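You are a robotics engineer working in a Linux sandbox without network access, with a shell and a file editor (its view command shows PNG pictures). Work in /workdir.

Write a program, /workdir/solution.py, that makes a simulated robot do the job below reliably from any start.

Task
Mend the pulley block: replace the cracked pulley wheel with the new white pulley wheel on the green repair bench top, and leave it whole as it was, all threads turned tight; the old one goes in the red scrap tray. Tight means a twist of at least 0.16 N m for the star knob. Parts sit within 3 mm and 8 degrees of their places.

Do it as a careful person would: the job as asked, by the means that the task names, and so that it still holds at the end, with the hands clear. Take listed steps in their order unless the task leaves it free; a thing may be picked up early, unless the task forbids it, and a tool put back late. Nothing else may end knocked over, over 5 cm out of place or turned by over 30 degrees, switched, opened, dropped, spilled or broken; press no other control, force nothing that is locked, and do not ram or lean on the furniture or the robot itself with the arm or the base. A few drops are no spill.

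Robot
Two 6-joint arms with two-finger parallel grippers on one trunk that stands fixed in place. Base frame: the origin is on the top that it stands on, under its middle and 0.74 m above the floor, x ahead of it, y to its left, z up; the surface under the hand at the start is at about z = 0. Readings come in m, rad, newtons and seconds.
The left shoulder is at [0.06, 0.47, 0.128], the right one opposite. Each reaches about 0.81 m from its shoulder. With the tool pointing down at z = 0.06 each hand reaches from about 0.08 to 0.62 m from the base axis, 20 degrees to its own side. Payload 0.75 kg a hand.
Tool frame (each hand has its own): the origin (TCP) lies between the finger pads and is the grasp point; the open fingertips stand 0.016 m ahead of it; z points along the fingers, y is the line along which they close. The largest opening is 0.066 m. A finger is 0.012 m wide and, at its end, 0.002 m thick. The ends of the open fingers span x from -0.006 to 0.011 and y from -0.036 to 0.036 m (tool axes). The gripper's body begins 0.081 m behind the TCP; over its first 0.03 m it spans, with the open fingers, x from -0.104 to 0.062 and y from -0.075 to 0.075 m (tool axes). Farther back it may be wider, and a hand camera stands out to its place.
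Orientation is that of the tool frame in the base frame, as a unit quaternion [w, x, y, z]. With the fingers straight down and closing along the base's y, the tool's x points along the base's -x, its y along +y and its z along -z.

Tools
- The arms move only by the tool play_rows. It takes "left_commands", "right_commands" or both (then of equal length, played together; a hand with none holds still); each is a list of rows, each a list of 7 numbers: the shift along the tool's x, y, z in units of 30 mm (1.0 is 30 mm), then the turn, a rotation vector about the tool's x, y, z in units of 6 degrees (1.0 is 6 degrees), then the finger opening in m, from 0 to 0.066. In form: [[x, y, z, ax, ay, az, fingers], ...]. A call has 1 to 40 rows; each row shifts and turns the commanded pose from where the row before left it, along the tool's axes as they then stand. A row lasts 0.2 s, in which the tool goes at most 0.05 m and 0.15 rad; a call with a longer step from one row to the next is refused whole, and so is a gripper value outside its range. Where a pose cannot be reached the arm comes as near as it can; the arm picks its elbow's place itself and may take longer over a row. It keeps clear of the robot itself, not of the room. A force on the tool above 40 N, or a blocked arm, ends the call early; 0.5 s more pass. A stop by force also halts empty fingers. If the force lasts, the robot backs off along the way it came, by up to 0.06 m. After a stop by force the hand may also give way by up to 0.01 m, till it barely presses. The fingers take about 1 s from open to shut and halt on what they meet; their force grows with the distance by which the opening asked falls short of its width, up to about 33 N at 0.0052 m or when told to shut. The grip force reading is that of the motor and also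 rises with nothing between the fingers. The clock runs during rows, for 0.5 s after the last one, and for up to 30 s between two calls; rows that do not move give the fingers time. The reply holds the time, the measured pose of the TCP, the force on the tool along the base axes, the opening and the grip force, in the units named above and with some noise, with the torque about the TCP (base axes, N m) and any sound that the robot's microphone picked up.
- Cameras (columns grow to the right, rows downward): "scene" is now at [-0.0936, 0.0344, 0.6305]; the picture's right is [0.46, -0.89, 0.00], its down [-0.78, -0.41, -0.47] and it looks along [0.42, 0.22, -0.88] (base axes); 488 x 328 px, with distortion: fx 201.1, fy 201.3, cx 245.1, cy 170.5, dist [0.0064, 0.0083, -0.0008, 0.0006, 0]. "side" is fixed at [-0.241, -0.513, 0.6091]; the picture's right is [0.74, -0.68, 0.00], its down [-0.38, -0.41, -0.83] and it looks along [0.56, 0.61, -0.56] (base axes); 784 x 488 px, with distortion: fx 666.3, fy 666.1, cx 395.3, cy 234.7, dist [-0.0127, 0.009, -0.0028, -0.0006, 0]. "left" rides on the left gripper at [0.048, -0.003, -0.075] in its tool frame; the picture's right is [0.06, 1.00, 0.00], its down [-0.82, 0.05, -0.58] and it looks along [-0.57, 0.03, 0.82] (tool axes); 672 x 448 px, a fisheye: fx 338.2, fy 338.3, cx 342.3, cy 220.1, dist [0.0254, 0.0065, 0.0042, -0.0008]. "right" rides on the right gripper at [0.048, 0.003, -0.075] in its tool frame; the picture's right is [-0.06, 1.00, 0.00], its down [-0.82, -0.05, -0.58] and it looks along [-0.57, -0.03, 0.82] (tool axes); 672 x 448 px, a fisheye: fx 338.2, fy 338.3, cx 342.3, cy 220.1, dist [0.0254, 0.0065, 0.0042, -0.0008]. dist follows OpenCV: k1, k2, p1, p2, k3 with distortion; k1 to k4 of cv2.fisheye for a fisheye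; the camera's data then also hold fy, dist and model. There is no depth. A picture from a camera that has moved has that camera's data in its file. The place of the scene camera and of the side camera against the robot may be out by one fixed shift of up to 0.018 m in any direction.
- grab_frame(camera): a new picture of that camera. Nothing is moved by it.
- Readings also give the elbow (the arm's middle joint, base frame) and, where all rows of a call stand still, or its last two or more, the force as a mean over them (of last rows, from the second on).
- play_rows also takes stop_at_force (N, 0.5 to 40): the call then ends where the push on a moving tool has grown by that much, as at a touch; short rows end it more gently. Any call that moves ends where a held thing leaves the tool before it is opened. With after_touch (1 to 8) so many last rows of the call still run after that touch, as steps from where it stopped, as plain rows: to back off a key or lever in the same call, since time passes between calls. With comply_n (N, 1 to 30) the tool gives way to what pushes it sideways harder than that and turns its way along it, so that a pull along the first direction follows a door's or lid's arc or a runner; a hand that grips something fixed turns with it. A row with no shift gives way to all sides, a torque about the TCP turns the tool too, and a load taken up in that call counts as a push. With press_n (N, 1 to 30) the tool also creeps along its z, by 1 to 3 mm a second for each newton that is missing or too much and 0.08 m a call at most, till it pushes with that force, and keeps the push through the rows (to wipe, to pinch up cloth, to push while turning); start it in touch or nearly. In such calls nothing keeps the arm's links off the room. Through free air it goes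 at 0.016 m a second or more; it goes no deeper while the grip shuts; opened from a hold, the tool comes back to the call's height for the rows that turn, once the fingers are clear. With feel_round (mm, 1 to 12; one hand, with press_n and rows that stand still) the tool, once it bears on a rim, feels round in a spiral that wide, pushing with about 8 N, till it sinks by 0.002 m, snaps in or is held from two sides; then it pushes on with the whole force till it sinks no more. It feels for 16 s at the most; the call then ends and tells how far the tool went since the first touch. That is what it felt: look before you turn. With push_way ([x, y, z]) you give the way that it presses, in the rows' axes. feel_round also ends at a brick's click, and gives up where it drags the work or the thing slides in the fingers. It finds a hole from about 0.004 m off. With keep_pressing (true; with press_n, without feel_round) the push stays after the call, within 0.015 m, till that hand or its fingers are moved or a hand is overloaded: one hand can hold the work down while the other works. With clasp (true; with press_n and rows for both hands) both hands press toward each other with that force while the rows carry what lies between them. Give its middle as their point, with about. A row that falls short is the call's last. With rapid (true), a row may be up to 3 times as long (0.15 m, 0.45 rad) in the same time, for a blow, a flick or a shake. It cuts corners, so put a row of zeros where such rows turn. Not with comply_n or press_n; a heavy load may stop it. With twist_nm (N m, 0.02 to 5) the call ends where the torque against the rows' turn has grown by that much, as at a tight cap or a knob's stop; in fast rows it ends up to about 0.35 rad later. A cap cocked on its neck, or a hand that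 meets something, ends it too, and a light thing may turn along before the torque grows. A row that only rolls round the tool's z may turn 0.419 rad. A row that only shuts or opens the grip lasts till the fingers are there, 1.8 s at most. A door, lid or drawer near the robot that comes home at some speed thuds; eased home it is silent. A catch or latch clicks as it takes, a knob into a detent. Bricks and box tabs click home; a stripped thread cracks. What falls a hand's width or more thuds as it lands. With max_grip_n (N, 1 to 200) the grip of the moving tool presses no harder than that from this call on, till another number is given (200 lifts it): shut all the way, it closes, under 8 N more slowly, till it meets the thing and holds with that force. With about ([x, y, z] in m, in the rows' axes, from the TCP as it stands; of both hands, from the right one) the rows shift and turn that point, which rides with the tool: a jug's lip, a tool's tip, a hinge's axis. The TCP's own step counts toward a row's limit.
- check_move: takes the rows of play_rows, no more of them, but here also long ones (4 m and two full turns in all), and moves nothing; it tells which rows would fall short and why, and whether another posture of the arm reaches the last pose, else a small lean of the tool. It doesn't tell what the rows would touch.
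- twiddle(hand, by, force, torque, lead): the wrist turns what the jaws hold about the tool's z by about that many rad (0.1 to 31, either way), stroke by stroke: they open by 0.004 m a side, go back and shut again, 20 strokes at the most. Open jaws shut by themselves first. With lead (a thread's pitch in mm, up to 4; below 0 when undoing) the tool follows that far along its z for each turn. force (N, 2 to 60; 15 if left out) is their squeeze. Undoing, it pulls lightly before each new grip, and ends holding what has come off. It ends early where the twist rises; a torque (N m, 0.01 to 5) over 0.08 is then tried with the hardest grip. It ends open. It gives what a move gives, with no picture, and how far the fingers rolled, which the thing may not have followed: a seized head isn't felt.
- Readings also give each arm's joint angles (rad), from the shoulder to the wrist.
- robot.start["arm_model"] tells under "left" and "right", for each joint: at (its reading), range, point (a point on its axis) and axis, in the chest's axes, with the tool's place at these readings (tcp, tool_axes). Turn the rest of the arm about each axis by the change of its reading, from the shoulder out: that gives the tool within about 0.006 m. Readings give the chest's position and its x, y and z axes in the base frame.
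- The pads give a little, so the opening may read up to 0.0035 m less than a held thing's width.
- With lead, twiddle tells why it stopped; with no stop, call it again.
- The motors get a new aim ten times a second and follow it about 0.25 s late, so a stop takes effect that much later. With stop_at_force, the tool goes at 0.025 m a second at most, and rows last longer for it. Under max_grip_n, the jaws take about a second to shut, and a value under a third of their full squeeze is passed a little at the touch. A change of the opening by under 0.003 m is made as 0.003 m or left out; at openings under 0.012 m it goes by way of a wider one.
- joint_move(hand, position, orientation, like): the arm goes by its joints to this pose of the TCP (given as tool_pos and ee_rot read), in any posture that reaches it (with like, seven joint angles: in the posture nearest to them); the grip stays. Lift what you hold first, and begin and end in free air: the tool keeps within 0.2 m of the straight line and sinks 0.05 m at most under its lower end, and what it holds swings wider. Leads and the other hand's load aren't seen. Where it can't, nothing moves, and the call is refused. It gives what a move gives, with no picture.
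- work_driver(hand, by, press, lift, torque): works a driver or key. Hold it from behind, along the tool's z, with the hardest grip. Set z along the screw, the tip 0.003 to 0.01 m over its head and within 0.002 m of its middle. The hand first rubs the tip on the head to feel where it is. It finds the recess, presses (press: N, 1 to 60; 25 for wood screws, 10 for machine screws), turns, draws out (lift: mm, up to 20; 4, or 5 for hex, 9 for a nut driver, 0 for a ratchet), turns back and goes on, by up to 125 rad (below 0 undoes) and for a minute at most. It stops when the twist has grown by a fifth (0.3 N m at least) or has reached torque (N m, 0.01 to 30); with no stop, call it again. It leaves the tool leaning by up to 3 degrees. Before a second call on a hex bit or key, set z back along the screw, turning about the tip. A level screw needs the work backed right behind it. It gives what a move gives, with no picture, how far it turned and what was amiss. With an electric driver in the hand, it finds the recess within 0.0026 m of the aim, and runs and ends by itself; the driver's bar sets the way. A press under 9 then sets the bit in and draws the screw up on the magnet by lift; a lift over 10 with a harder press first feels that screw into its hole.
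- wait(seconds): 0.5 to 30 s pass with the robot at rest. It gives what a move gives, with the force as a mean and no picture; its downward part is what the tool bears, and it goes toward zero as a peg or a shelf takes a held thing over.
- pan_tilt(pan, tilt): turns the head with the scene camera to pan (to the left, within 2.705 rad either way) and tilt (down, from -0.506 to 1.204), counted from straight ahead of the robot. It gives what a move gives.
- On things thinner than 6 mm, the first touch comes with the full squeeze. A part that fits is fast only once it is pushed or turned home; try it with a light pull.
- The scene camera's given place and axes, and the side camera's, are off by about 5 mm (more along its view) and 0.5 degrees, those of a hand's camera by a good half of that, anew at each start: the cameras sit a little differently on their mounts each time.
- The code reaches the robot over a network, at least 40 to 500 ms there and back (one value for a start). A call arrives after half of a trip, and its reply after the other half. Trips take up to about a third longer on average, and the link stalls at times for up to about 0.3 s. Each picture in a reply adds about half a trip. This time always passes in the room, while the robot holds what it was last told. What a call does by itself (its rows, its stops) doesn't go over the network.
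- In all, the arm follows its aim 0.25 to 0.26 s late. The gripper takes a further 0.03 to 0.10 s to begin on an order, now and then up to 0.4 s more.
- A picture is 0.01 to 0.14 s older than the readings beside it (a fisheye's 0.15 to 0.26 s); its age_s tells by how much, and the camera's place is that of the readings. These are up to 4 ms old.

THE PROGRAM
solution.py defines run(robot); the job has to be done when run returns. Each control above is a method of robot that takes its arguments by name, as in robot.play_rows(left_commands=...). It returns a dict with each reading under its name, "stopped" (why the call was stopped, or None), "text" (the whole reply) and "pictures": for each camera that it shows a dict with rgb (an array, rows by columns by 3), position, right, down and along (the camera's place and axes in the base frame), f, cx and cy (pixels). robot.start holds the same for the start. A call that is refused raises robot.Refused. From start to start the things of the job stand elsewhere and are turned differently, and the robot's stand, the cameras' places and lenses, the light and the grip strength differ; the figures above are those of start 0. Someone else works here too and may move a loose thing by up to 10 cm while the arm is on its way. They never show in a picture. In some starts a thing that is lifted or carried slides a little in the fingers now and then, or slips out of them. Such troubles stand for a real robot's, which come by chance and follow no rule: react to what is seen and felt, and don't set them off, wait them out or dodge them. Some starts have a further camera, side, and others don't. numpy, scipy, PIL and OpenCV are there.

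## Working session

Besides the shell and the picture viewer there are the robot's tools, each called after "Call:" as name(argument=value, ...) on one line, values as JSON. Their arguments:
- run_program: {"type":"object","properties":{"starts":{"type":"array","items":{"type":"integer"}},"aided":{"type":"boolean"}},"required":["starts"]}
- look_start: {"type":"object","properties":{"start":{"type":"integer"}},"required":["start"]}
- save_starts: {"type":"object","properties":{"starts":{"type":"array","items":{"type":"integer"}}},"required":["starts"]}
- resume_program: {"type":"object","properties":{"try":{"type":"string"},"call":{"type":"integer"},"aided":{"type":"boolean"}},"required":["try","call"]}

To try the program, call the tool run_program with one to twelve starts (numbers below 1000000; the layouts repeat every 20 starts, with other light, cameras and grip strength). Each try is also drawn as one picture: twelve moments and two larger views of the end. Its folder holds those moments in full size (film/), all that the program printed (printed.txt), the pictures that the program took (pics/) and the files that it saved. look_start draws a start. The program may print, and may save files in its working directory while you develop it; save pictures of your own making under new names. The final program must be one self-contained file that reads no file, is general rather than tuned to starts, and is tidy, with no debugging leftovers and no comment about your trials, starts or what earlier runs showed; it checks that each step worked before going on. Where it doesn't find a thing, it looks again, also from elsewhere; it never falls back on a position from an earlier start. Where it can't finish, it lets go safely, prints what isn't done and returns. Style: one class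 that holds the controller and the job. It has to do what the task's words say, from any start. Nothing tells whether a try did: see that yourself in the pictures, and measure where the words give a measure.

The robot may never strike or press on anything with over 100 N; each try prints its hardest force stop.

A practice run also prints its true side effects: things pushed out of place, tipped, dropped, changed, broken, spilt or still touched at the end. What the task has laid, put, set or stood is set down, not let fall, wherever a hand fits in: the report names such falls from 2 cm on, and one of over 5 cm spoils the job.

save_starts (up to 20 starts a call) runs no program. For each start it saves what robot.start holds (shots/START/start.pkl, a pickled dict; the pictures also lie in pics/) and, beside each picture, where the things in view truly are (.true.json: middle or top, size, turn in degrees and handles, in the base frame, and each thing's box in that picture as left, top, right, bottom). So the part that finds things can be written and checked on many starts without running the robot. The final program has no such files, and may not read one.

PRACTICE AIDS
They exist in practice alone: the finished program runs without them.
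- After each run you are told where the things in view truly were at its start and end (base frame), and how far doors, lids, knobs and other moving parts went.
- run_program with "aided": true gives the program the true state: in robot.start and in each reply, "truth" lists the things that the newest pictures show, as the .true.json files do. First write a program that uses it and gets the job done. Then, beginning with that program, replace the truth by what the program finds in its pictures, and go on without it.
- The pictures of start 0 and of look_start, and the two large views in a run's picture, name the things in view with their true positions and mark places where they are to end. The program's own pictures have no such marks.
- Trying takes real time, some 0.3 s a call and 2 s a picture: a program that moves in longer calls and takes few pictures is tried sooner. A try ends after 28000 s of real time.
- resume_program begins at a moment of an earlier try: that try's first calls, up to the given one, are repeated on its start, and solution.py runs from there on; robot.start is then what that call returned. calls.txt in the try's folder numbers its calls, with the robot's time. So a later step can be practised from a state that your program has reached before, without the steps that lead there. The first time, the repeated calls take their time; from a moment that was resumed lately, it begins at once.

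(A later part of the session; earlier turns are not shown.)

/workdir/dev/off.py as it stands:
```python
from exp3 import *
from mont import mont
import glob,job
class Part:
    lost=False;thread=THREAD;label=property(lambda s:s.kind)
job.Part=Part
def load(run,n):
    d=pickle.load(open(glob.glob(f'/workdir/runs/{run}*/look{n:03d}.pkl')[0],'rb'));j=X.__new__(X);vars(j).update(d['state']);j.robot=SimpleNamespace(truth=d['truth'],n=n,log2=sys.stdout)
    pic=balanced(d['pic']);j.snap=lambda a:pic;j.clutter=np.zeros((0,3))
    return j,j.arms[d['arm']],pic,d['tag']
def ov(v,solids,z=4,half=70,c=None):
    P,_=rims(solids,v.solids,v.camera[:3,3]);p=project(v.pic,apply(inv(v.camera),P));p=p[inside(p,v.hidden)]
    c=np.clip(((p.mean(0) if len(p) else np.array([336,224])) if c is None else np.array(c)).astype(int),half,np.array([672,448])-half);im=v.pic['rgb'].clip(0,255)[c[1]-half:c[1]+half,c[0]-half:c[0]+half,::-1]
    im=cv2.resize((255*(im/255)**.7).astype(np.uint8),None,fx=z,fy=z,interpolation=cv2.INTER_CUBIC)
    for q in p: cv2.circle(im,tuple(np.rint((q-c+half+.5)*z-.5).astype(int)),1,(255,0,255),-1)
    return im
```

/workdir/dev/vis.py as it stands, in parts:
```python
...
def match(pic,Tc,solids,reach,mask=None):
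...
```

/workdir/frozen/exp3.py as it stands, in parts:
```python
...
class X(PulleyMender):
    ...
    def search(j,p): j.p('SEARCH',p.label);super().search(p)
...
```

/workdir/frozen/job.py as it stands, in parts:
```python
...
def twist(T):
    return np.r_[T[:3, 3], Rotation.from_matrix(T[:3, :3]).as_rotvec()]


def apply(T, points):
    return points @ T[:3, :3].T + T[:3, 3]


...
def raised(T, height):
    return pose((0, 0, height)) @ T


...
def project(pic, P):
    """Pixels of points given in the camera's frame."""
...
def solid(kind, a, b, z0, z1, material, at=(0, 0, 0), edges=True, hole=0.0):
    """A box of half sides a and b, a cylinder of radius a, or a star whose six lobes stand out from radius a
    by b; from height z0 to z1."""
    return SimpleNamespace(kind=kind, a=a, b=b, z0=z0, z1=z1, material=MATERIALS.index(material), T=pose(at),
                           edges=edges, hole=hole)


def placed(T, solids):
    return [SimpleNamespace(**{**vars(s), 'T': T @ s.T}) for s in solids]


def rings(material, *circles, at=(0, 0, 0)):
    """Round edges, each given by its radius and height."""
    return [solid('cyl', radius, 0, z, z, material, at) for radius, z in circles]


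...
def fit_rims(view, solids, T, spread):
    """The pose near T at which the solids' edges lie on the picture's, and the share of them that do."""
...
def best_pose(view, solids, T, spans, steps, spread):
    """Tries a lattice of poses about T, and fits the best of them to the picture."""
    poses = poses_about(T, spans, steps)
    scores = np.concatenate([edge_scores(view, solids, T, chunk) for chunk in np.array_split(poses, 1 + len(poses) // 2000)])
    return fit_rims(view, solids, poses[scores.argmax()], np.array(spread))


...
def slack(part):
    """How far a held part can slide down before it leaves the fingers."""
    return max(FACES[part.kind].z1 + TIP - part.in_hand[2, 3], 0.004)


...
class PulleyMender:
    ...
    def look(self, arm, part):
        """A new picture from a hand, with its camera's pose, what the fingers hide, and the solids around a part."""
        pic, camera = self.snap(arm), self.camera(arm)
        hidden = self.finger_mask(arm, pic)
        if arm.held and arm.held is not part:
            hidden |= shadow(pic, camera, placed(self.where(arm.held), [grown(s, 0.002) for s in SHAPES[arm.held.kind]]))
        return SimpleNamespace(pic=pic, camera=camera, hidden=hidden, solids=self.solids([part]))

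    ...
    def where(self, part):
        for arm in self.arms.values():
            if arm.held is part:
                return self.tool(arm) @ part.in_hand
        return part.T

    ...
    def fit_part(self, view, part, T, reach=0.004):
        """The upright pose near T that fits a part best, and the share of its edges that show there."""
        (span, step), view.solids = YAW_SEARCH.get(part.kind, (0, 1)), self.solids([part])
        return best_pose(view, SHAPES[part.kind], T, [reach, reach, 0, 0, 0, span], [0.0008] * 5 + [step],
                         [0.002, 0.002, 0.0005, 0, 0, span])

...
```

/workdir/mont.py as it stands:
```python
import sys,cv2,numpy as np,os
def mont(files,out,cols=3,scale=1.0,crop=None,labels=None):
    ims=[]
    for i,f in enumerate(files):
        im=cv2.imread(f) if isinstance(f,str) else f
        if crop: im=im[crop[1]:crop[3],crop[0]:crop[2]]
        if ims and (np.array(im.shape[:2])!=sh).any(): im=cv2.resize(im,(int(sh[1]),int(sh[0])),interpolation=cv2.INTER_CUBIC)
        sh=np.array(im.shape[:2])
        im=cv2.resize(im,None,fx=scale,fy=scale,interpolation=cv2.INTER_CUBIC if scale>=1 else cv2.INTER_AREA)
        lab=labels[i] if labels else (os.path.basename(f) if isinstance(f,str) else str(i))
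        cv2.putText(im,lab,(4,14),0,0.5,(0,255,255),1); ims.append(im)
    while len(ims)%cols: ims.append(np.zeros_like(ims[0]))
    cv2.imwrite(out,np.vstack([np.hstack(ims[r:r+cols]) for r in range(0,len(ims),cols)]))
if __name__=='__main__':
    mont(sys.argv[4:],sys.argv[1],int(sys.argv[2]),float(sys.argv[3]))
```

```bash
cd /workdir && sed -n '/ 10[5-9] /,/CHECKPOINT 3/p' runs/016_start25/log.txt | cut -c1-200;  grep -h "held knob" runs/01[56]*/log.txt | sed 's/  */ /g' | cut -c1-140; cd dev; cat > t10.py <<'E'
from off import *
ims=[];labs=[]
for s in sys.argv[1:]:
    run,n=s.split(':');j,a,pic,tag=load(run,int(n));part=a.held
    v=j.look(a,part);sol=SHAPES[part.kind];T=raised(j.where(part),-slack(part)/2);spans=[0.012,0,0.005+slack(part)/2,0,0,0];spread=[0.003,0.0004,0.002,0,0.005,0.03]
    A,sa=best_pose(v,sol,T,spans,[0.0005]*6,spread);spans[4],spread[4]=0.42,0.05
    B,sb=best_pose(v,sol,T,spans,[0.0007]*3+[0.06]*3,spread)
    c=project(pic,apply(inv(v.camera),apply(A,np.array([0,0,0.02]))))
    for F,q in((A,sa),(B,sb)): ims.append(ov(v,placed(F,sol),2,100,c));labs.append(f'{s} {q:.2f} {twist(inv(j.where(part))@F)[[0,2,4]]*1e3}')
mont(ims,'/workdir/view/a.png',4,1,None,labs)
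E
python3 t10.py 016_start29:84 016_start39:294 014:99 016_start22:350
```

```text
  106 locate washer True [-91.01 -42.77  -0.44] change [-0.66 -0.73 -0.44 -0.  ] [0.66, 0.64, 0.0, 0.0]
  106 CHECKPOINT 3 lay_aside ['washer'] clock 259.5 wall 475
  108 plate [ 0.19 -0.69  1.66] [0.76]
  111 gripped washer None tcp [ 0.73 37.6  79.05] w 0.031 F [1.4, -0.7, 2.4] q6 -0.49
  111 FREE HANDS
  116 plate [ 0.52 -0.69  1.39] [0.74]
  119 gripped washer [ 5.85  0.   18.72] tcp [-0.25 36.7  80.76] w 0.0251 F [2.0, -4.1, 2.1] q6 -0.49
  122 held washer [ 5.32  0.05 18.44] change [ 0.53  0.05  0.28  0.    1.38 -0.  ] foot [-103.41  223.13   39.11] [0.99]
  124 set down -0.0 tcp [-101.21  214.56   18.41] w 0.0248 F [-0.5, 0.2, 9.9] q6 -0.44
  128 locate washer True [-101.22  220.     -0.2 ] change [  -0.01    0.11   -0.2  1568.11] [0.89, 0.91, 0.0, 0.0]
  128 CHECKPOINT 4 lay_aside ['washer'] clock 290.0 wall 519
  130 plate [ 0.24 -0.41  0.93] [0.64]
  133 gripped cover [ 4.46  0.   18.64] tcp [-0.25 -4.81 72.66] w 0.0317 F [2.1, -3.5, 0.5] q6 -0.45
  136 held cover [ 4.74  0.03 17.88] change [-0.28  0.03  0.76  0.    1.55 -0.65] foot [-15.88 199.63  39.55] [0.8, 0.8]
  138 set down 0.3 tcp [-20.71 193.21  18.24] w 0.0317 F [-1.9, 1.8, 15.4] q6 -1.47
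  142 locate cover True [-17.03 196.7    0.5 ] change [ 0.41  0.2   0.5  -1.89] [0.82, 0.81, 0.38, 0.66]
  142 CHECKPOINT 5 lay_aside ['cover'] clock 311.9 wall 556
  144 plate [ 0.18 -0.44  4.4 ] [0.78]
  147 gripped spacer [ 4.75  0.   17.45] tcp [  0.39 -48.25  63.46] w 0.0191 F [0.6, -1.2, -0.4] q6 -0.41
  150 held spacer [ 4.03  0.15 18.42] change [ 0.72  0.15 -0.97 -0.    0.44  0.  ] foot [-67.78  19.37  38.1 ] [0.75, 0.66]
  153 set down -1.1 tcp [-60.74  17.13  17.34] w 0.0191 F [0.8, 1.1, 11.4] q6 1.24
  157 locate spacer True [-65.75  16.89  -0.16] change [-1.02 -0.26 -0.16 -0.  ] [0.82, 0.82, 0.0, 0.0]
  157 CHECKPOINT 6 lay_aside ['spacer'] clock 337.6 wall 598
  160 plate [ 0.05 -0.52  1.6 ] [0.64]
  164 gripped cracked wheel [ 4.46  0.   19.43] tcp [  0.92 -39.09  47.41] w 0.0571 F [-2.3, -5.4, 0.0] q6 -0.35
  167 locate tray True [ -31.29 -196.68   -0.58] change [ -0.17  -4.87  -0.58 -32.44] [0.81, 0.84, 0.42, 0.0]
  169 held cracked wheel [ 3.69 -0.07 17.54] change [ 0.77 -0.07  1.89  0.   -1.88  0.  ] foot [ -31.73 -196.51   48.9 ] [0.99]
  171 set down 0.3 tcp [ -29.4  -192.51   21.83] w 0.0571 F [-0.9, 0.7, 9.8] q6 0.1
  175 locate cracked wheel True [ -31.03 -196.08    3.46] change [    0.2     -0.33    -0.54 -1046.62] [0.87, 0.88]
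  175 CHECKPOINT 7 scrap ['cracked wheel'] clock 368.4 wall 646
  178 plate [ 0.47 -0.48  3.27] [0.87]
  180 locate new wheel True [-164.24  166.22   -0.3 ] change [-1.36  2.86 -0.3  -0.  ] [0.92, 0.92]
  183 gripped new wheel [ 3.58  0.   18.67] tcp [-164.59  162.67   18.38] w 0.0574 F [0.4, -4.5, 0.3] q6 -0.13
  185 held new wheel [ 3.98  0.06 17.87] change [-0.4   0.06  0.8  -0.   -0.19 -0.  ] foot [ -0.93 -42.58  99.71] [0.97]
  191 threaded 4.9 [0. 0.] tcp [  0.68 -47.75  94.97] w 0.0574 F [2.5, -5.0, 0.8] q6 -0.41
  192 held new wheel [ 4.    0.07 17.84] change [-0.02  0.    0.03 -0.    0.26  0.  ] foot [  0.72 -43.77  77.12] [0.96]
  194 set down 0.7 tcp [  0.22 -47.63  46.51] w 0.0574 F [0.2, -0.7, 9.3] q6 -0.41
  198 plate [ 0.37 -0.48  5.67] [0.79]
  198 seat share [0.89]
  198 CHECKPOINT 8 put_back ['new wheel'] clock 405.7 wall 699
  200 locate spacer True [-65.61  16.71  -0.17] change [ 0.14 -0.18 -0.01  0.  ] [0.77, 0.76, 0.0, 0.0]
  203 gripped spacer [ 2.83  0.   18.63] tcp [-62.73  15.59  18.45] w 0.0191 F [0.9, -2.0, -0.1] q6 1.24
  205 held spacer [ 2.93  0.07 18.48] change [-0.1   0.07  0.15 -0.    0.91  0.  ] foot [  0.27 -41.78  94.48] [0.9]
  208 threaded 5.9 [0. 0.] tcp [  0.86 -46.72  94.54] w 0.0191 F [0.5, 0.1, 2.0] q6 -0.41
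  209 held spacer [ 2.83  0.09 18.76] change [ 0.1   0.02 -0.28 -0.    0.34  0.  ] foot [  0.9  -43.94  75.77] [1.0]
  211 set down -0.4 tcp [  0.19 -46.31  64.34] w 0.0191 F [0.7, -0.4, 6.6] q6 -0.41
  215 plate [ 0.22 -0.38  4.62] [0.84]
  215 seat share [0.73]
  215 CHECKPOINT 9 put_back ['spacer'] clock 430.3 wall 737
  217 locate cover True [-17.22 196.48   0.72] change [-0.19 -0.22  0.23  0.4 ] [0.82, 0.82, 0.39, 0.66]
  221 gripped cover [ 4.13  0.   16.91] tcp [-20.24 193.79  17.66] w 0.0317 F [0.3, -0.7, -0.8] q6 -1.48
  223 held cover [ 3.95  0.02 16.81] change [ 0.19  0.02  0.09 -0.    1.69  3.2 ] foot [-0.04 -1.89 96.2 ] [0.76, 0.8]
  233 threaded 7.0 [0. 0.] tcp [-0.21 -3.44 91.84] w 0.0317 F [2.9, -3.4, 0.1] q6 -0.45
  234 held cover [ 4.    0.03 16.81] change [-0.05  0.01  0.    0.   -1.7  -0.01] foot [-0.21  0.53 75.02] [0.8]
  236 set down 0.6 tcp [ 0.42 -4.2  71.46] w 0.0317 F [-0.5, 1.7, 15.6] q6 -0.45
  240 plate [ 0.45 -0.8   1.15] [0.52]
  240 seat share [0.97]
  240 CHECKPOINT 10 put_back ['cover'] clock 463.3 wall 795
  242 locate washer True [-91.05 -42.6   -0.61] change [-0.04  0.16 -0.17 -0.  ] [0.75, 0.69, 0.0, 0.0]
  247 gripped washer [ 2.46  0.   18.11] tcp [-88.66 -43.48  17.49] w 0.0257 F [-0.1, -0.9, -0.3] q6 1.07
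  249 held washer [ 2.62  0.05 17.24] change [-0.16  0.05  0.87  0.    0.4  -0.  ] foot [  1.22 -43.1   94.98] [0.95]
  254 threaded 6.5 [0. 0.] tcp [  0.9  -45.97  92.7 ] w 0.0257 F [-0.4, -0.3, 1.8] q6 -0.41
  255 held washer [ 2.67  0.06 17.13] change [-0.04  0.01  0.11 -0.    1.69  0.  ] foot [  0.94 -43.33  75.56] [0.94]
  257 set down 0.1 tcp [ -0.16 -46.04  79.25] w 0.0257 F [-0.4, 1.1, 9.3] q6 -0.41
  261 plate [0. 0. 0.] [0.43]
  261 seat share [0.91]
  261 CHECKPOINT 11 put_back ['washer'] clock 489.5 wall 844
  263 locate washer True [-101.59  219.88   -0.32] change [-0.37 -0.12 -0.12 -0.  ] [0.89, 0.89, 0.0, 0.0]
  271 gripped washer [ 4.93  0.   18.96] tcp [-100.5   214.98   18.69] w 0.0251 F [-0.1, -3.6, 2.3] q6 0.07
  274 held washer [ 4.56  0.03 18.8 ] change [ 0.37  0.03  0.16  0.    2.31 -0.  ] foot [-0.47 43.64 90.69] [0.91]
  281 threaded 6.3 [0. 0.] tcp [-0.26 38.49 94.56] w 0.0248 F [1.2, -2.3, 3.3] q6 -0.49
  282 held washer [ 4.59  0.05 18.75] change [-0.02  0.02  0.05  0.    2.94 -0.  ] foot [-0.17 42.89 75.76] [0.94]
  284 set down -0.1 tcp [-0.09 38.44 80.67] w 0.0248 F [0.6, -0.7, 10.8] q6 -0.49
  288 plate [ 0.35 -0.16  2.5 ] [0.77]
  288 seat share [0.93]
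  288 CHECKPOINT 12 put_back ['washer'] clock 522.4 wall 909
  290 locate knob True [-223.15   88.99   -0.1 ] change [-0.1   0.19 -0.03 -4.13] [0.87, 0.87, 0.0]
  294 gripped knob [-1.2   0.   22.95] tcp [-224.21   89.46   22.86] w 0.0347 F [-0.5, -5.0, 0.1] q6 1.64
  298 held knob [-0.85 -0.01 22.1 ] change [-0.35 -0.01  0.85  0.   -0.24  1.65] foot [  0.88 -42.68 106.01] [0.6, 0.68]
  303 threaded 1.9 [0. 0.] tcp [ -0.31 -44.1  102.22] w 0.0347 F [-0.2, 2.3, 9.1] q6 2.62
  304 stroke 5.24 True turns 0.83 off [ 224.17 -133.45   77.07] w 0.0347 Fz 7.3 Tz 0.05
  305 pull error 3.9 F -9.8
  306 pull error 0.1 F 6.1
  306 fast True
  308 stroke 5.23 True turns 1.66 off [-0.52  0.88  2.82] w 0.0347 Fz 0.2 Tz 0.05
  310 stroke 5.24 True turns 2.49 off [ 0.28  0.12 -0.06] w 0.0347 Fz -0.6 Tz 0.07
  312 stroke 5.25 True turns 3.33 off [-0.07  0.1  -0.05] w 0.0347 Fz -0.3 Tz 0.01
  314 stroke 5.24 True turns 4.16 off [-0.14  0.28  1.51] w 0.0347 Fz 0.0 Tz 0.09
  316 stroke 5.25 True turns 4.99 off [0.24 0.15 0.46] w 0.0347 Fz -0.6 Tz 0.03
  318 stroke 5.25 True turns 5.82 off [0.12 0.2  1.21] w 0.0347 Fz 1.3 Tz 0.07
  320 stroke 0.05 True turns 5.83 off [-0.   -0.46  2.25] w 0.0347 Fz 4.4 Tz 0.06
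  321 stroke 0.20 True turns 5.86 off [-0.21 -0.48  2.16] w 0.0347 Fz 4.2 Tz 0.03
  322 stroke 0.20 True turns 5.89 off [-0.48 -0.54  2.14] w 0.0347 Fz 3.8 Tz 0.04
  323 stroke 0.20 True turns 5.92 off [-0.55 -0.38  2.08] w 0.0347 Fz 1.9 Tz 0.04
  324 stroke 0.20 True turns 5.95 off [-0.45 -0.27  1.77] w 0.0347 Fz 3.8 Tz 0.19
  325 stroke 0.05 True turns 5.96 off [-0.51 -0.29  1.81] w 0.0347 Fz 2.8 Tz 0.21
  326 stroke 0.05 True turns 5.97 off [-0.57 -0.24  1.75] w 0.0347 Fz 3.8 Tz 0.26
  327 stroke 0.04 True turns 5.98 off [-0.53 -0.17  1.68] w 0.0347 Fz 3.9 Tz 0.28
  328 stroke 0.04 True turns 5.98 off [-0.67 -0.2   1.68] w 0.0347 Fz 4.4 Tz 0.34
  332 locate knob True [  0.22 -43.4   70.8 ] change [ 0.11  0.04 -0.2  17.93] [0.54]
  332 CHECKPOINT 13 put_back ['knob'] clock 620.2 wall 1129
  334 plate [ 0.33 -1.49 -0.59] [0.6]
  336 locate knob True [-126.43   53.9    -0.19] change [ 0.05  0.35 -0.24 -2.56] [0.85, 0.82, 0.08]
  340 gripped knob [-0.88  0.   24.68] tcp [-127.9    53.64   24.5 ] w 0.0347 F [-0.1, -1.6, -0.3] q6 0.58
  344 held knob [-0.13  0.12 24.17] change [-0.75  0.12  0.51 -0.    0.43  4.24] foot [ -0.83  42.05 103.89] [0.54, 0.62]
  351 threaded 2.4 [0. 0.] tcp [  0.21  42.04 103.77] w 0.0347 F [-3.7, 7.7, 11.4] q6 2.61
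  352 stroke 5.23 True turns 0.83 off [127.08 -11.79  78.57] w 0.0347 Fz 9.7 Tz 0.02
  353 pull error 4.3 F -13.4
  354 pull error -0.2 F 5.5
  354 fast True
  356 stroke 5.24 True turns 1.66 off [-0.92  1.17 -0.07] w 0.0347 Fz 0.8 Tz 0.04
  358 stroke 5.25 True turns 2.50 off [-0.01  0.55 -0.09] w 0.0347 Fz 1.0 Tz 0.07
  360 stroke 5.24 True turns 3.33 off [-0.06  0.42  0.33] w 0.0347 Fz 0.3 Tz 0.09
  362 stroke 5.25 True turns 4.16 off [0.11 0.51 0.28] w 0.0347 Fz 0.2 Tz 0.05
  364 stroke 5.25 True turns 4.99 off [0.8  0.1  0.41] w 0.0347 Fz -0.7 Tz 0.04
  366 stroke 5.24 True turns 5.82 off [0.29 0.63 0.19] w 0.0347 Fz -0.6 Tz 0.06
  368 stroke 0.05 True turns 5.83 off [0.2  0.47 1.27] w 0.0347 Fz -0.2 Tz 0.04
  369 stroke 0.20 True turns 5.86 off [0.04 0.44 1.25] w 0.0347 Fz 2.4 Tz 0.02
  370 stroke 0.20 True turns 5.89 off [0.03 0.44 1.21] w 0.0347 Fz -0.5 Tz 0.06
  371 stroke 0.20 True turns 5.93 off [-0.13  0.4   1.19] w 0.0347 Fz 2.3 Tz 0.11
  372 stroke 0.09 True turns 5.94 off [-0.12  0.47  1.16] w 0.0347 Fz 1.7 Tz 0.12
  373 stroke 0.07 True turns 5.95 off [-0.14  0.46  1.16] w 0.0347 Fz 1.4 Tz 0.13
  374 stroke 0.07 True turns 5.96 off [-0.15  0.5   1.08] w 0.0347 Fz 3.3 Tz 0.22
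  375 stroke 0.04 True turns 5.97 off [-0.15  0.5   1.08] w 0.0347 Fz 2.1 Tz 0.22
  376 stroke 0.04 True turns 5.97 off [-0.17  0.5   1.07] w 0.0347 Fz 4.3 Tz 0.27
  377 stroke 0.04 True turns 5.98 off [-0.39  0.32  1.05] w 0.0347 Fz 0.8 Tz 0.3
  378 stroke 0.04 True turns 5.99 off [-0.39  0.34  1.18] w 0.0347 Fz 7.8 Tz 0.34
  382 locate knob True [ 0.09 43.07 70.79] change [-0.01  0.71 -0.21 18.13] [0.56]
  382 CHECKPOINT 14 put_back ['knob'] clock 725.4 wall 1326
 50 held knob [ 0.83 0.11 26.45] change [-0.62 0.11 -0.74 -0. 3.58 6.8 ] foot [-110.78 101.28 37.42] [0.74, 0.86]
 86 held knob [-1.28 0.13 26.15] change [ 0.41 0.13 -0.56 -0. 2.8 3.74] foot [ 68.42 160.85 37.51] [0.7, 0.79]
 296 held knob [-0.62 0.09 25.66] change [-0.82 0.09 -1.17 -0. 0.42 7.3 ] foot [ 0.26 -43.81 102.26] [0.59, 0.65]
 344 held knob [-0.35 0.15 24.6 ] change [-0.48 0.15 -0.21 -0. 0.9 4.79] foot [ -0.42 45.19 104.74] [0.57, 0.64]
 50 held knob [ 0.49 -0. 25.25] change [-1.15 -0. 0.59 0. 3.63 -2.42] foot [-114.17 55.96 38.37] [0.72, 0.84]
 82 held knob [ 0.11 0.05 27.37] change [-0.31 0.05 -2.93 0. -0.06 5.33] foot [ -80.2 -147.98 31.45] [0.65, 0.77]
 377 held knob [-0.65 0.1 25.03] change [ 0.22 0.1 -0.07 -0. -0.19 13.62] foot [ -0.13 -41.97 107.9 ] [0.6, 0.66]
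 425 held knob [ 0.2 0.09 22.71] change [-0.6 0.09 0.34 -0. -0.32 7.26] foot [ 1. 43.32 108.23] [0.61, 0.61]
 51 held knob [ 0.12 -0.07 26.07] change [-0.95 -0.07 0.8 -0. 0.25 -2.04] foot [-100.79 -136.61 39.38] [0.66, 0.66]
 83 held knob [-0.19 -0.07 24.57] change [-0.63 -0.07 1.2 -0. 0.68 -0.19] foot [-114.12 -52.53 39.7 ] [0.69, 0.75]
 291 held knob [ 0.01 -0.15 23.97] change [-0.03 -0.15 0.05 0. 1.85 -3.52] foot [ 1.4 43.2 107.53] [0.67, 0.75]
 337 held knob [ 0.56 -0.1 23.93] change [ 0.1 -0.1 0.41 0. 1.73 2.89] foot [ 0.89 -43.65 102.89] [0.63, 0.65]
 50 held knob [-0.17 0.03 25.09] change [ -0.94 0.03 -0.25 -0. 0.6 -11.61] foot [ 68.9 161.25 40.64] [0.63, 0.74]
 83 held knob [-0.39 -0.04 25.59] change [-0.19 -0.04 0.13 -0. 2.66 -4.99] foot [-54. 172.22 39.92] [0.66, 0.86]
 297 held knob [-0.91 -0.01 23.66] change [ 0.1 -0.01 0.69 0. 1.26 6.3 ] foot [ 0.7 -43.81 103.6 ] [0.57, 0.68]
 350 held knob [ 0.16 0.01 25.93] change [-0.08 0.01 -2.6 0. 0.23 3.12] foot [ -2.04 43.32 105.29] [0.64, 0.74]
 53 held knob [-1.18 0.07 25.36] change [-0.61 0.07 -0.78 -0. 2.9 0.59] foot [115.41 63.45 38.36] [0.56, 0.72]
 84 held knob [-0.67 0.11 25.89] change [-0.22 0.11 -0.76 -0. 3.02 9.12] foot [ 80.35 148.84 38. ] [0.69, 0.82]
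 293 held knob [ 1.12 0.03 24.56] change [-1.06 0.03 0.48 0. 0.06 3.33] foot [ -1.84 -45. 106.79] [0.61, 0.6]
 343 held knob [ 0.41 0.14 23.85] change [-0.45 0.14 0.06 -0. -0.07 16.82] foot [ -1.22 44.77 102.55] [0.59, 0.59]
 52 held knob [-1.95 0.01 25.59] change [ -0.06 0.01 -0.23 -0. 3.26 -14.21] foot [-220.8 87.68 39.7 ] [0.65, 0.73]
 85 held knob [ 0.18 0.08 25.09] change [-0.28 0.08 -0.4 -0. 3.7 0.02] foot [-126.6 56.12 38.67] [0.68, 0.88]
 298 held knob [-0.85 -0.01 22.1 ] change [-0.35 -0.01 0.85 0. -0.24 1.65] foot [ 0.88 -42.68 106.01] [0.6, 0.68]
 344 held knob [-0.13 0.12 24.17] change [-0.75 0.12 0.51 -0. 0.43 4.24] foot [ -0.83 42.05 103.89] [0.54, 0.62]
 51 held knob [-0.52 -0.08 26.36] change [-1.06 -0.08 -0.9 0. 3.31 3.95] foot [115.85 89.93 36.7 ] [0.64, 0.77]
 85 held knob [-0.94 0.07 26.06] change [-0.09 0.07 -0.87 -0. 3.95 -0.66] foot [ 68.75 160.35 37.91] [0.68, 0.79]
 286 held knob [ 0.26 -0.03 25.59] change [ 0.29 -0.03 -0.5 0. 1.49 2.74] foot [ -0.57 -43.1 101.61] [0.56, 0.72]
 334 held knob [ 0.82 -0.01 24.22] change [ 0.54 -0.01 -0.26 0. 1.4 -1.05] foot [ -0.14 44.18 102.72] [0.56, 0.72]
 51 held knob [ 0.31 0.05 26.24] change [-0.68 0.05 -0.79 -0. 3.1 -5.6 ] foot [-115.29 64.78 40. ] [0.75, 0.88]
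 86 held knob [ 0.19 0.03 25.44] change [-0. 0.03 -0.33 -0. 2.35 0.27] foot [ 90.61 137.27 37.56] [0.74, 0.84]
 288 held knob [ 0.71 0.08 23.29] change [-0.16 0.08 0.21 -0. -0.26 14.54] foot [ -0.18 -43.63 104.07] [0.6, 0.62]
 331 held knob [ 0.93 0.07 24.2 ] change [-0.87 0.07 0.49 -0. 0.34 6.02] foot [ -2.18 41.97 102.86] [0.65, 0.59]
 50 held knob [-0.55 0.06 25.25] change [-0.55 0.06 -0.36 0. 0.84 4.97] foot [ 68.59 161.83 39.63] [0.68, 0.69]
 84 held knob [ 2.5 0.02 25.03] change [ -2.98 0.02 -0.09 -0.1 100.15 -3.37] foot [-40.64 236.11 39.92] [0.54, 0.86]
 282 held knob [-1.27 0.06 24.92] change [-0.23 0.06 -1.26 -0. 0.52 6.1 ] foot [ -1.28 -46.04 104.09] [0.52, 0.63]
 335 held knob [-0.17 0.08 24.67] change [-0.45 0.08 -0.51 -0. 0.24 -0.48] foot [ -1.68 41.31 102.56] [0.54, 0.59]
 52 held knob [-0.57 0.08 25.44] change [-0.26 0.08 -0.59 -0. 2.68 0.77] foot [-102.58 -77.42 37.55] [0.56, 0.79]
 85 held knob [ 0.45 0.06 25.1 ] change [-0.53 0.06 0.02 -0. 3.27 3.81] foot [-114.36 29.52 41.06] [0.71, 0.87]
 283 held knob [-0.86 0.06 25.06] change [ 0.14 0.06 -0.57 0. 2.3 23.33] foot [ 0.21 -43.06 102.81] [0.65, 0.67]
 339 held knob [ 0.3 -0.02 25.21] change [-0.07 -0.02 -0.27 0. 1.58 -0.82] foot [ 1.26 42.76 104.16] [0.66, 0.66]
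 49 held knob [-1.04 0.11 24.91] change [-0.24 0.11 -0.17 -0. 3.47 0.92] foot [ 6.94 185. 39.74] [0.67, 0.79]
 82 held knob [ 0.12 0.08 24.64] change [ 0.66 0.08 -0.03 -0. 3.07 28.63] foot [ 79.78 233.42 39.27] [0.73, 0.83]
 317 held knob [ 0.19 0.12 24.77] change [ 0.68 0.12 0.5 -0. 1.71 -1.38] foot [ -0.68 -44.7 101.74] [0.62, 0.72]
 368 held knob [ 0.22 0.12 25.13] change [ 0.57 0.12 -0.26 -0. 2.03 -3.29] foot [ 1.3 42.28 104.5 ] [0.6, 0.71]
 53 held knob [ 0.69 0.05 25.05] change [-0.36 0.05 -0.36 -0. 3.62 2.11] foot [ 19.44 259.4 39.19] [0.78, 0.85]
 85 held knob [ 0.82 0.05 25.16] change [-0.45 0.05 -0.41 -0. 3.85 -7.35] foot [-89.66 138.88 40.4 ] [0.76, 0.91]
 294 held knob [ 3.87 0.02 23.03] change [ -3.73 0.02 0.4 -0.21 136.66 -3.46] foot [ -1.74 -45.09 104.43] [0.51, 0.76]
 300 held knob [ 3.49 0.07 24.55] change [ 0.58 0.05 -1.46 -0. -0.32 0.64] foot [-106.85 6.43 38.46] [0.64, 0.59]
 320 held knob [-0.62 0.02 22.84] change [-0.29 0.02 0.4 0. 1.79 14.6 ] foot [ -0.6 -42.86 104.52] [0.59, 0.69]
 364 held knob [ 0.57 0.03 25.19] change [ 0.38 0.03 -0.56 0. 0.92 -2.53] foot [ -0.11 43.79 101.92] [0.57, 0.56]
```

View /workdir/view/a.png

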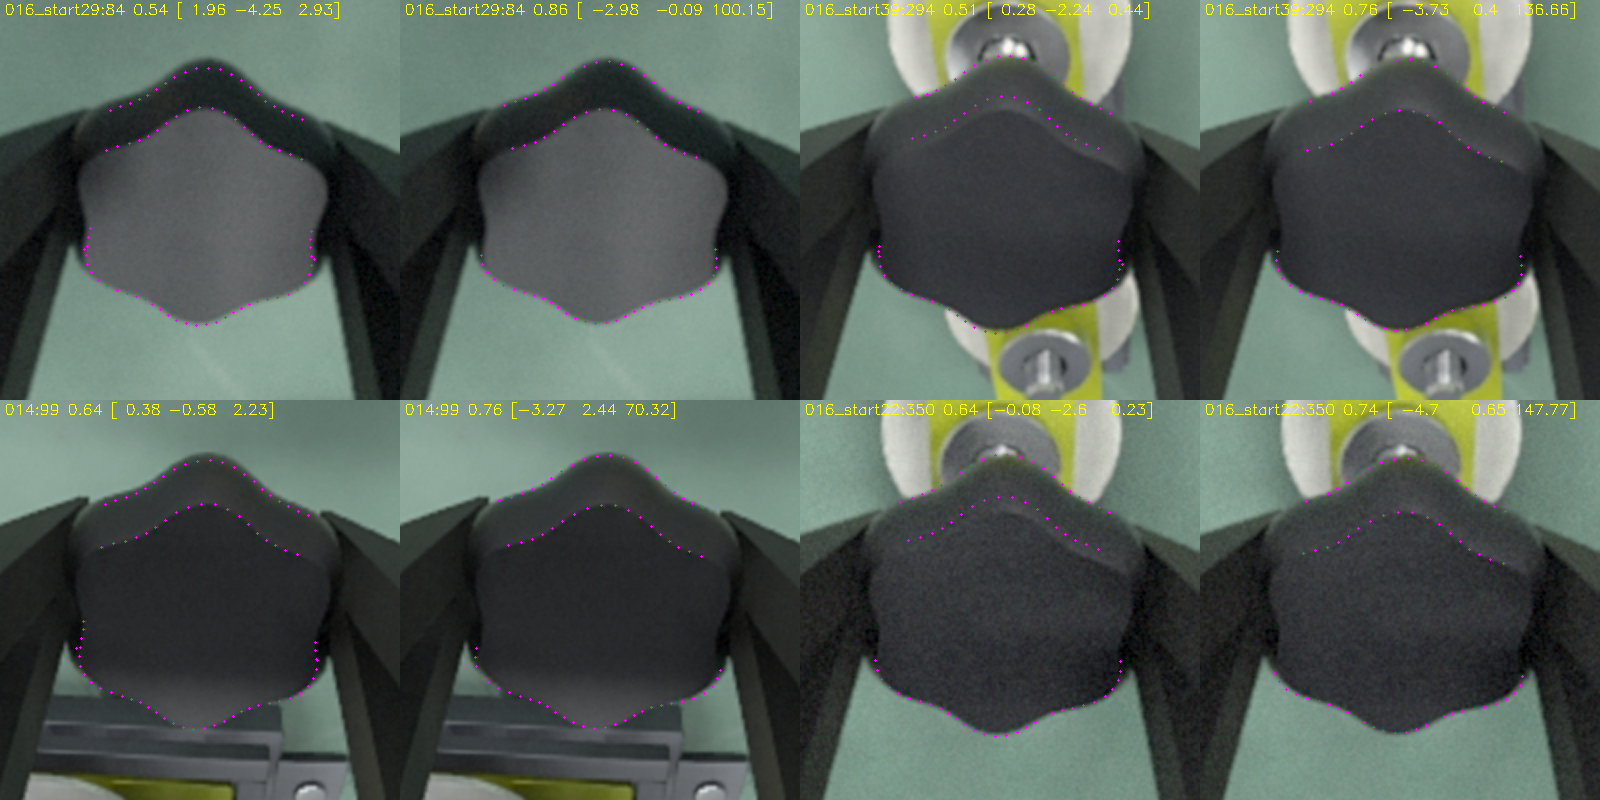

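```bash
cd /workdir/dev && cat > t11.py <<'E'
from off import *
import re
from scipy.optimize import minimize
D=[]
for d in sorted(glob.glob('/workdir/runs/016*')):
    run=d.split('/')[-1]
    for l in open(d+'/log.txt'):
        m=re.match(r'\s*(\d+) (locate knob True|held knob)',l)
        if not m: continue
        j,a,pic,tag=load(run,int(m[1]))
        if a.held and a.held.kind=='knob':
            if run=='016_start39' and int(m[1])==300: continue
            p=a.held;v=j.look(a,p);T=j.where(p);kind='held'
        else:
            pos=np.array([float(x) for x in re.search(r'\[(.*?)\]',l)[1].split()])/1e3
            p=min((q for q in j.parts.values() if q.kind=='knob'),key=lambda q:norm(q.T[:3,3]-pos));v=j.look(a,p);T=j.fit_part(v,p,p.T)[0];kind='bench' if pos[2]<.03 else 'block'
            T[2,3]=0 if kind=='bench' else 0.071
        v.pic={k:x for k,x in v.pic.items() if k not in('tint','slopes')};v.pic['rgb']=v.pic['rgb'].astype(np.float16)
        D.append((kind,v,T))
D=D[::2]
pickle.dump(D,open('/tmp/knob.pkl','wb'));print(len(D))
E
python3 t11.py; cat > t12.py <<'E'
from off import *
D=pickle.load(open('/tmp/knob.pkl','rb'))
for k,v,T in D: v.pic['rgb']=v.pic['rgb'].astype(np.float32)
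def shape(p):
    r1,b1,z1,r2,b2,z2=p*1e-3
    return [*rings('black',(0.0105,0)),solid('cyl',0.0105,0,0,0.016,'black'),solid('star',r1,b1,z1,z1,'black'),solid('star',r2,b2,z2,z2,'black'),
      solid('star',r2-.0004,b2,z1,z2-.0002,'black',edges=False),solid('star',r1-.0003,b1,z1-.0003,z1-.0001,'black',edges=False)]
def ev(p,show=False):
    S=shape(p);o={}
    for k,v,T in D:
        sp=np.array([.002,.0004 if k=='held' else .002,.001 if k=='held' else .0004,0,0,.05])
        F,s=fit_rims(v,S,T,sp);F,s=fit_rims(v,S,F,sp);o.setdefault(k,[]).append((s,*twist(inv(T)@F)[[0,2]]*1e3))
    if show: print(p,{k:(np.mean(x,0).round(2),np.min(x,0)[0].round(2)) for k,x in o.items()},flush=True)
    return np.mean([np.mean(x,0)[0] for x in o.values()])
p=np.array([19.8,1.3,19.3,17.1,1.3,27.]);best=ev(p,True)
for step in (.6,.3,.15):
  for it in range(3):
    ch=False
    for d in [*np.eye(6)[[0,1,3,4]],np.eye(6)[2]*2,np.eye(6)[5],np.array([-.5,0,-2,0,0,0]),np.array([.5,0,-2,0,0,0])]:
        for s in (1,-1):
            q=p+s*step*d;e=ev(q)
            if e>best+.001: p,best,ch=q,e,True;break
    ev(p,True)
    if not ch: break
E
timeout 560 python3 t12.py
```

```text
56
[19.8  1.3 19.3 17.1  1.3 27. ] {'block': (array([ 0.68, -0.  , -0.65]), np.float64(0.49)), 'bench': (array([ 0.73, -0.  , -0.39]), np.float64(0.54)), 'held': (array([ 0.63, -0.22, -0.3 ]), np.float64(0.54))}
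[19.8  1.3 19.3 17.1  1.3 26.4] {'block': (array([ 0.7 , -0.03, -0.12]), np.float64(0.52)), 'bench': (array([ 0.75,  0.05, -0.03]), np.float64(0.55)), 'held': (array([ 0.61, -0.34,  0.43]), np.float64(0.53))}
[19.8  1.3 18.1 17.1  1.3 26.4] {'block': (array([ 0.67,  0.06, -0.33]), np.float64(0.51)), 'bench': (array([ 0.7 ,  0.12, -0.05]), np.float64(0.56)), 'held': (array([ 0.7 , -0.02,  0.07]), np.float64(0.58))}
[19.8  1.3 18.1 17.1  1.3 26.4] {'block': (array([ 0.67,  0.06, -0.33]), np.float64(0.51)), 'bench': (array([ 0.7 ,  0.12, -0.05]), np.float64(0.56)), 'held': (array([ 0.7 , -0.02,  0.07]), np.float64(0.58))}
[19.8  1.  18.1 17.1  1.3 26.4] {'block': (array([ 0.67,  0.05, -0.33]), np.float64(0.44)), 'bench': (array([0.7 , 0.04, 0.02]), np.float64(0.51)), 'held': (array([ 0.71,  0.2 , -0.16]), np.float64(0.56))}
[19.8  1.  18.1 17.1  1.3 26.4] {'block': (array([ 0.67,  0.05, -0.33]), np.float64(0.44)), 'bench': (array([0.7 , 0.04, 0.02]), np.float64(0.51)), 'held': (array([ 0.71,  0.2 , -0.16]), np.float64(0.56))}
[19.8   1.15 18.1  17.1   1.3  26.4 ] {'block': (array([ 0.69,  0.06, -0.35]), np.float64(0.51)), 'bench': (array([ 0.71,  0.09, -0.03]), np.float64(0.53)), 'held': (array([ 0.71,  0.08, -0.03]), np.float64(0.57))}
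[19.8   1.15 18.1  17.1   1.3  26.4 ] {'block': (array([ 0.69,  0.06, -0.35]), np.float64(0.51)), 'bench': (array([ 0.71,  0.09, -0.03]), np.float64(0.53)), 'held': (array([ 0.71,  0.08, -0.03]), np.float64(0.57))}
```

```bash
cd /workdir/dev && ls ../runs/005_start0 | head -30; python3 - <<'E'
import sys;sys.path[:0]=['/workdir','/workdir/dev']
import pickle,cv2,numpy as np,glob
from mont import mont
f=sorted(glob.glob('/workdir/runs/005_start0/pics/*'));print(f[-12:])
E
```

```text
calls.txt
film
film.png
look003.pkl
look005.pkl
look008.pkl
look011.pkl
look013.pkl
look036.pkl
look038.pkl
look040.pkl
look042.pkl
look046.pkl
look053.pkl
look056.pkl
look058.pkl
look066.pkl
look069.pkl
look071.pkl
look075.pkl
look082.pkl
pics
printed.txt
solution.py
state013.pkl
state040.pkl
state054.pkl
state083.pkl
texts.txt
['/workdir/runs/005_start0/pics/074_left.json', '/workdir/runs/005_start0/pics/074_left.png', '/workdir/runs/005_start0/pics/083_left.json', '/workdir/runs/005_start0/pics/083_left.png', '/workdir/runs/005_start0/pics/086_left.json', '/workdir/runs/005_start0/pics/086_left.png', '/workdir/runs/005_start0/pics/088_left.json', '/workdir/runs/005_start0/pics/088_left.png', '/workdir/runs/005_start0/pics/093_left.json', '/workdir/runs/005_start0/pics/093_left.png', '/workdir/runs/005_start0/pics/100_left.json', '/workdir/runs/005_start0/pics/100_left.png']
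```

```bash
cd /workdir/dev && python3 - <<'E'
import sys;sys.path[:0]=['/workdir','/workdir/dev']
import pickle,cv2,numpy as np,glob
from mont import mont
f=sorted(glob.glob('/workdir/runs/005_start0/pics/*left.png'))[-9:-3]
mont([cv2.imread(x) for x in f],'/workdir/view/a.png',3,0.8,None,[x[-12:] for x in f])
E
```

```text
(no output)
```

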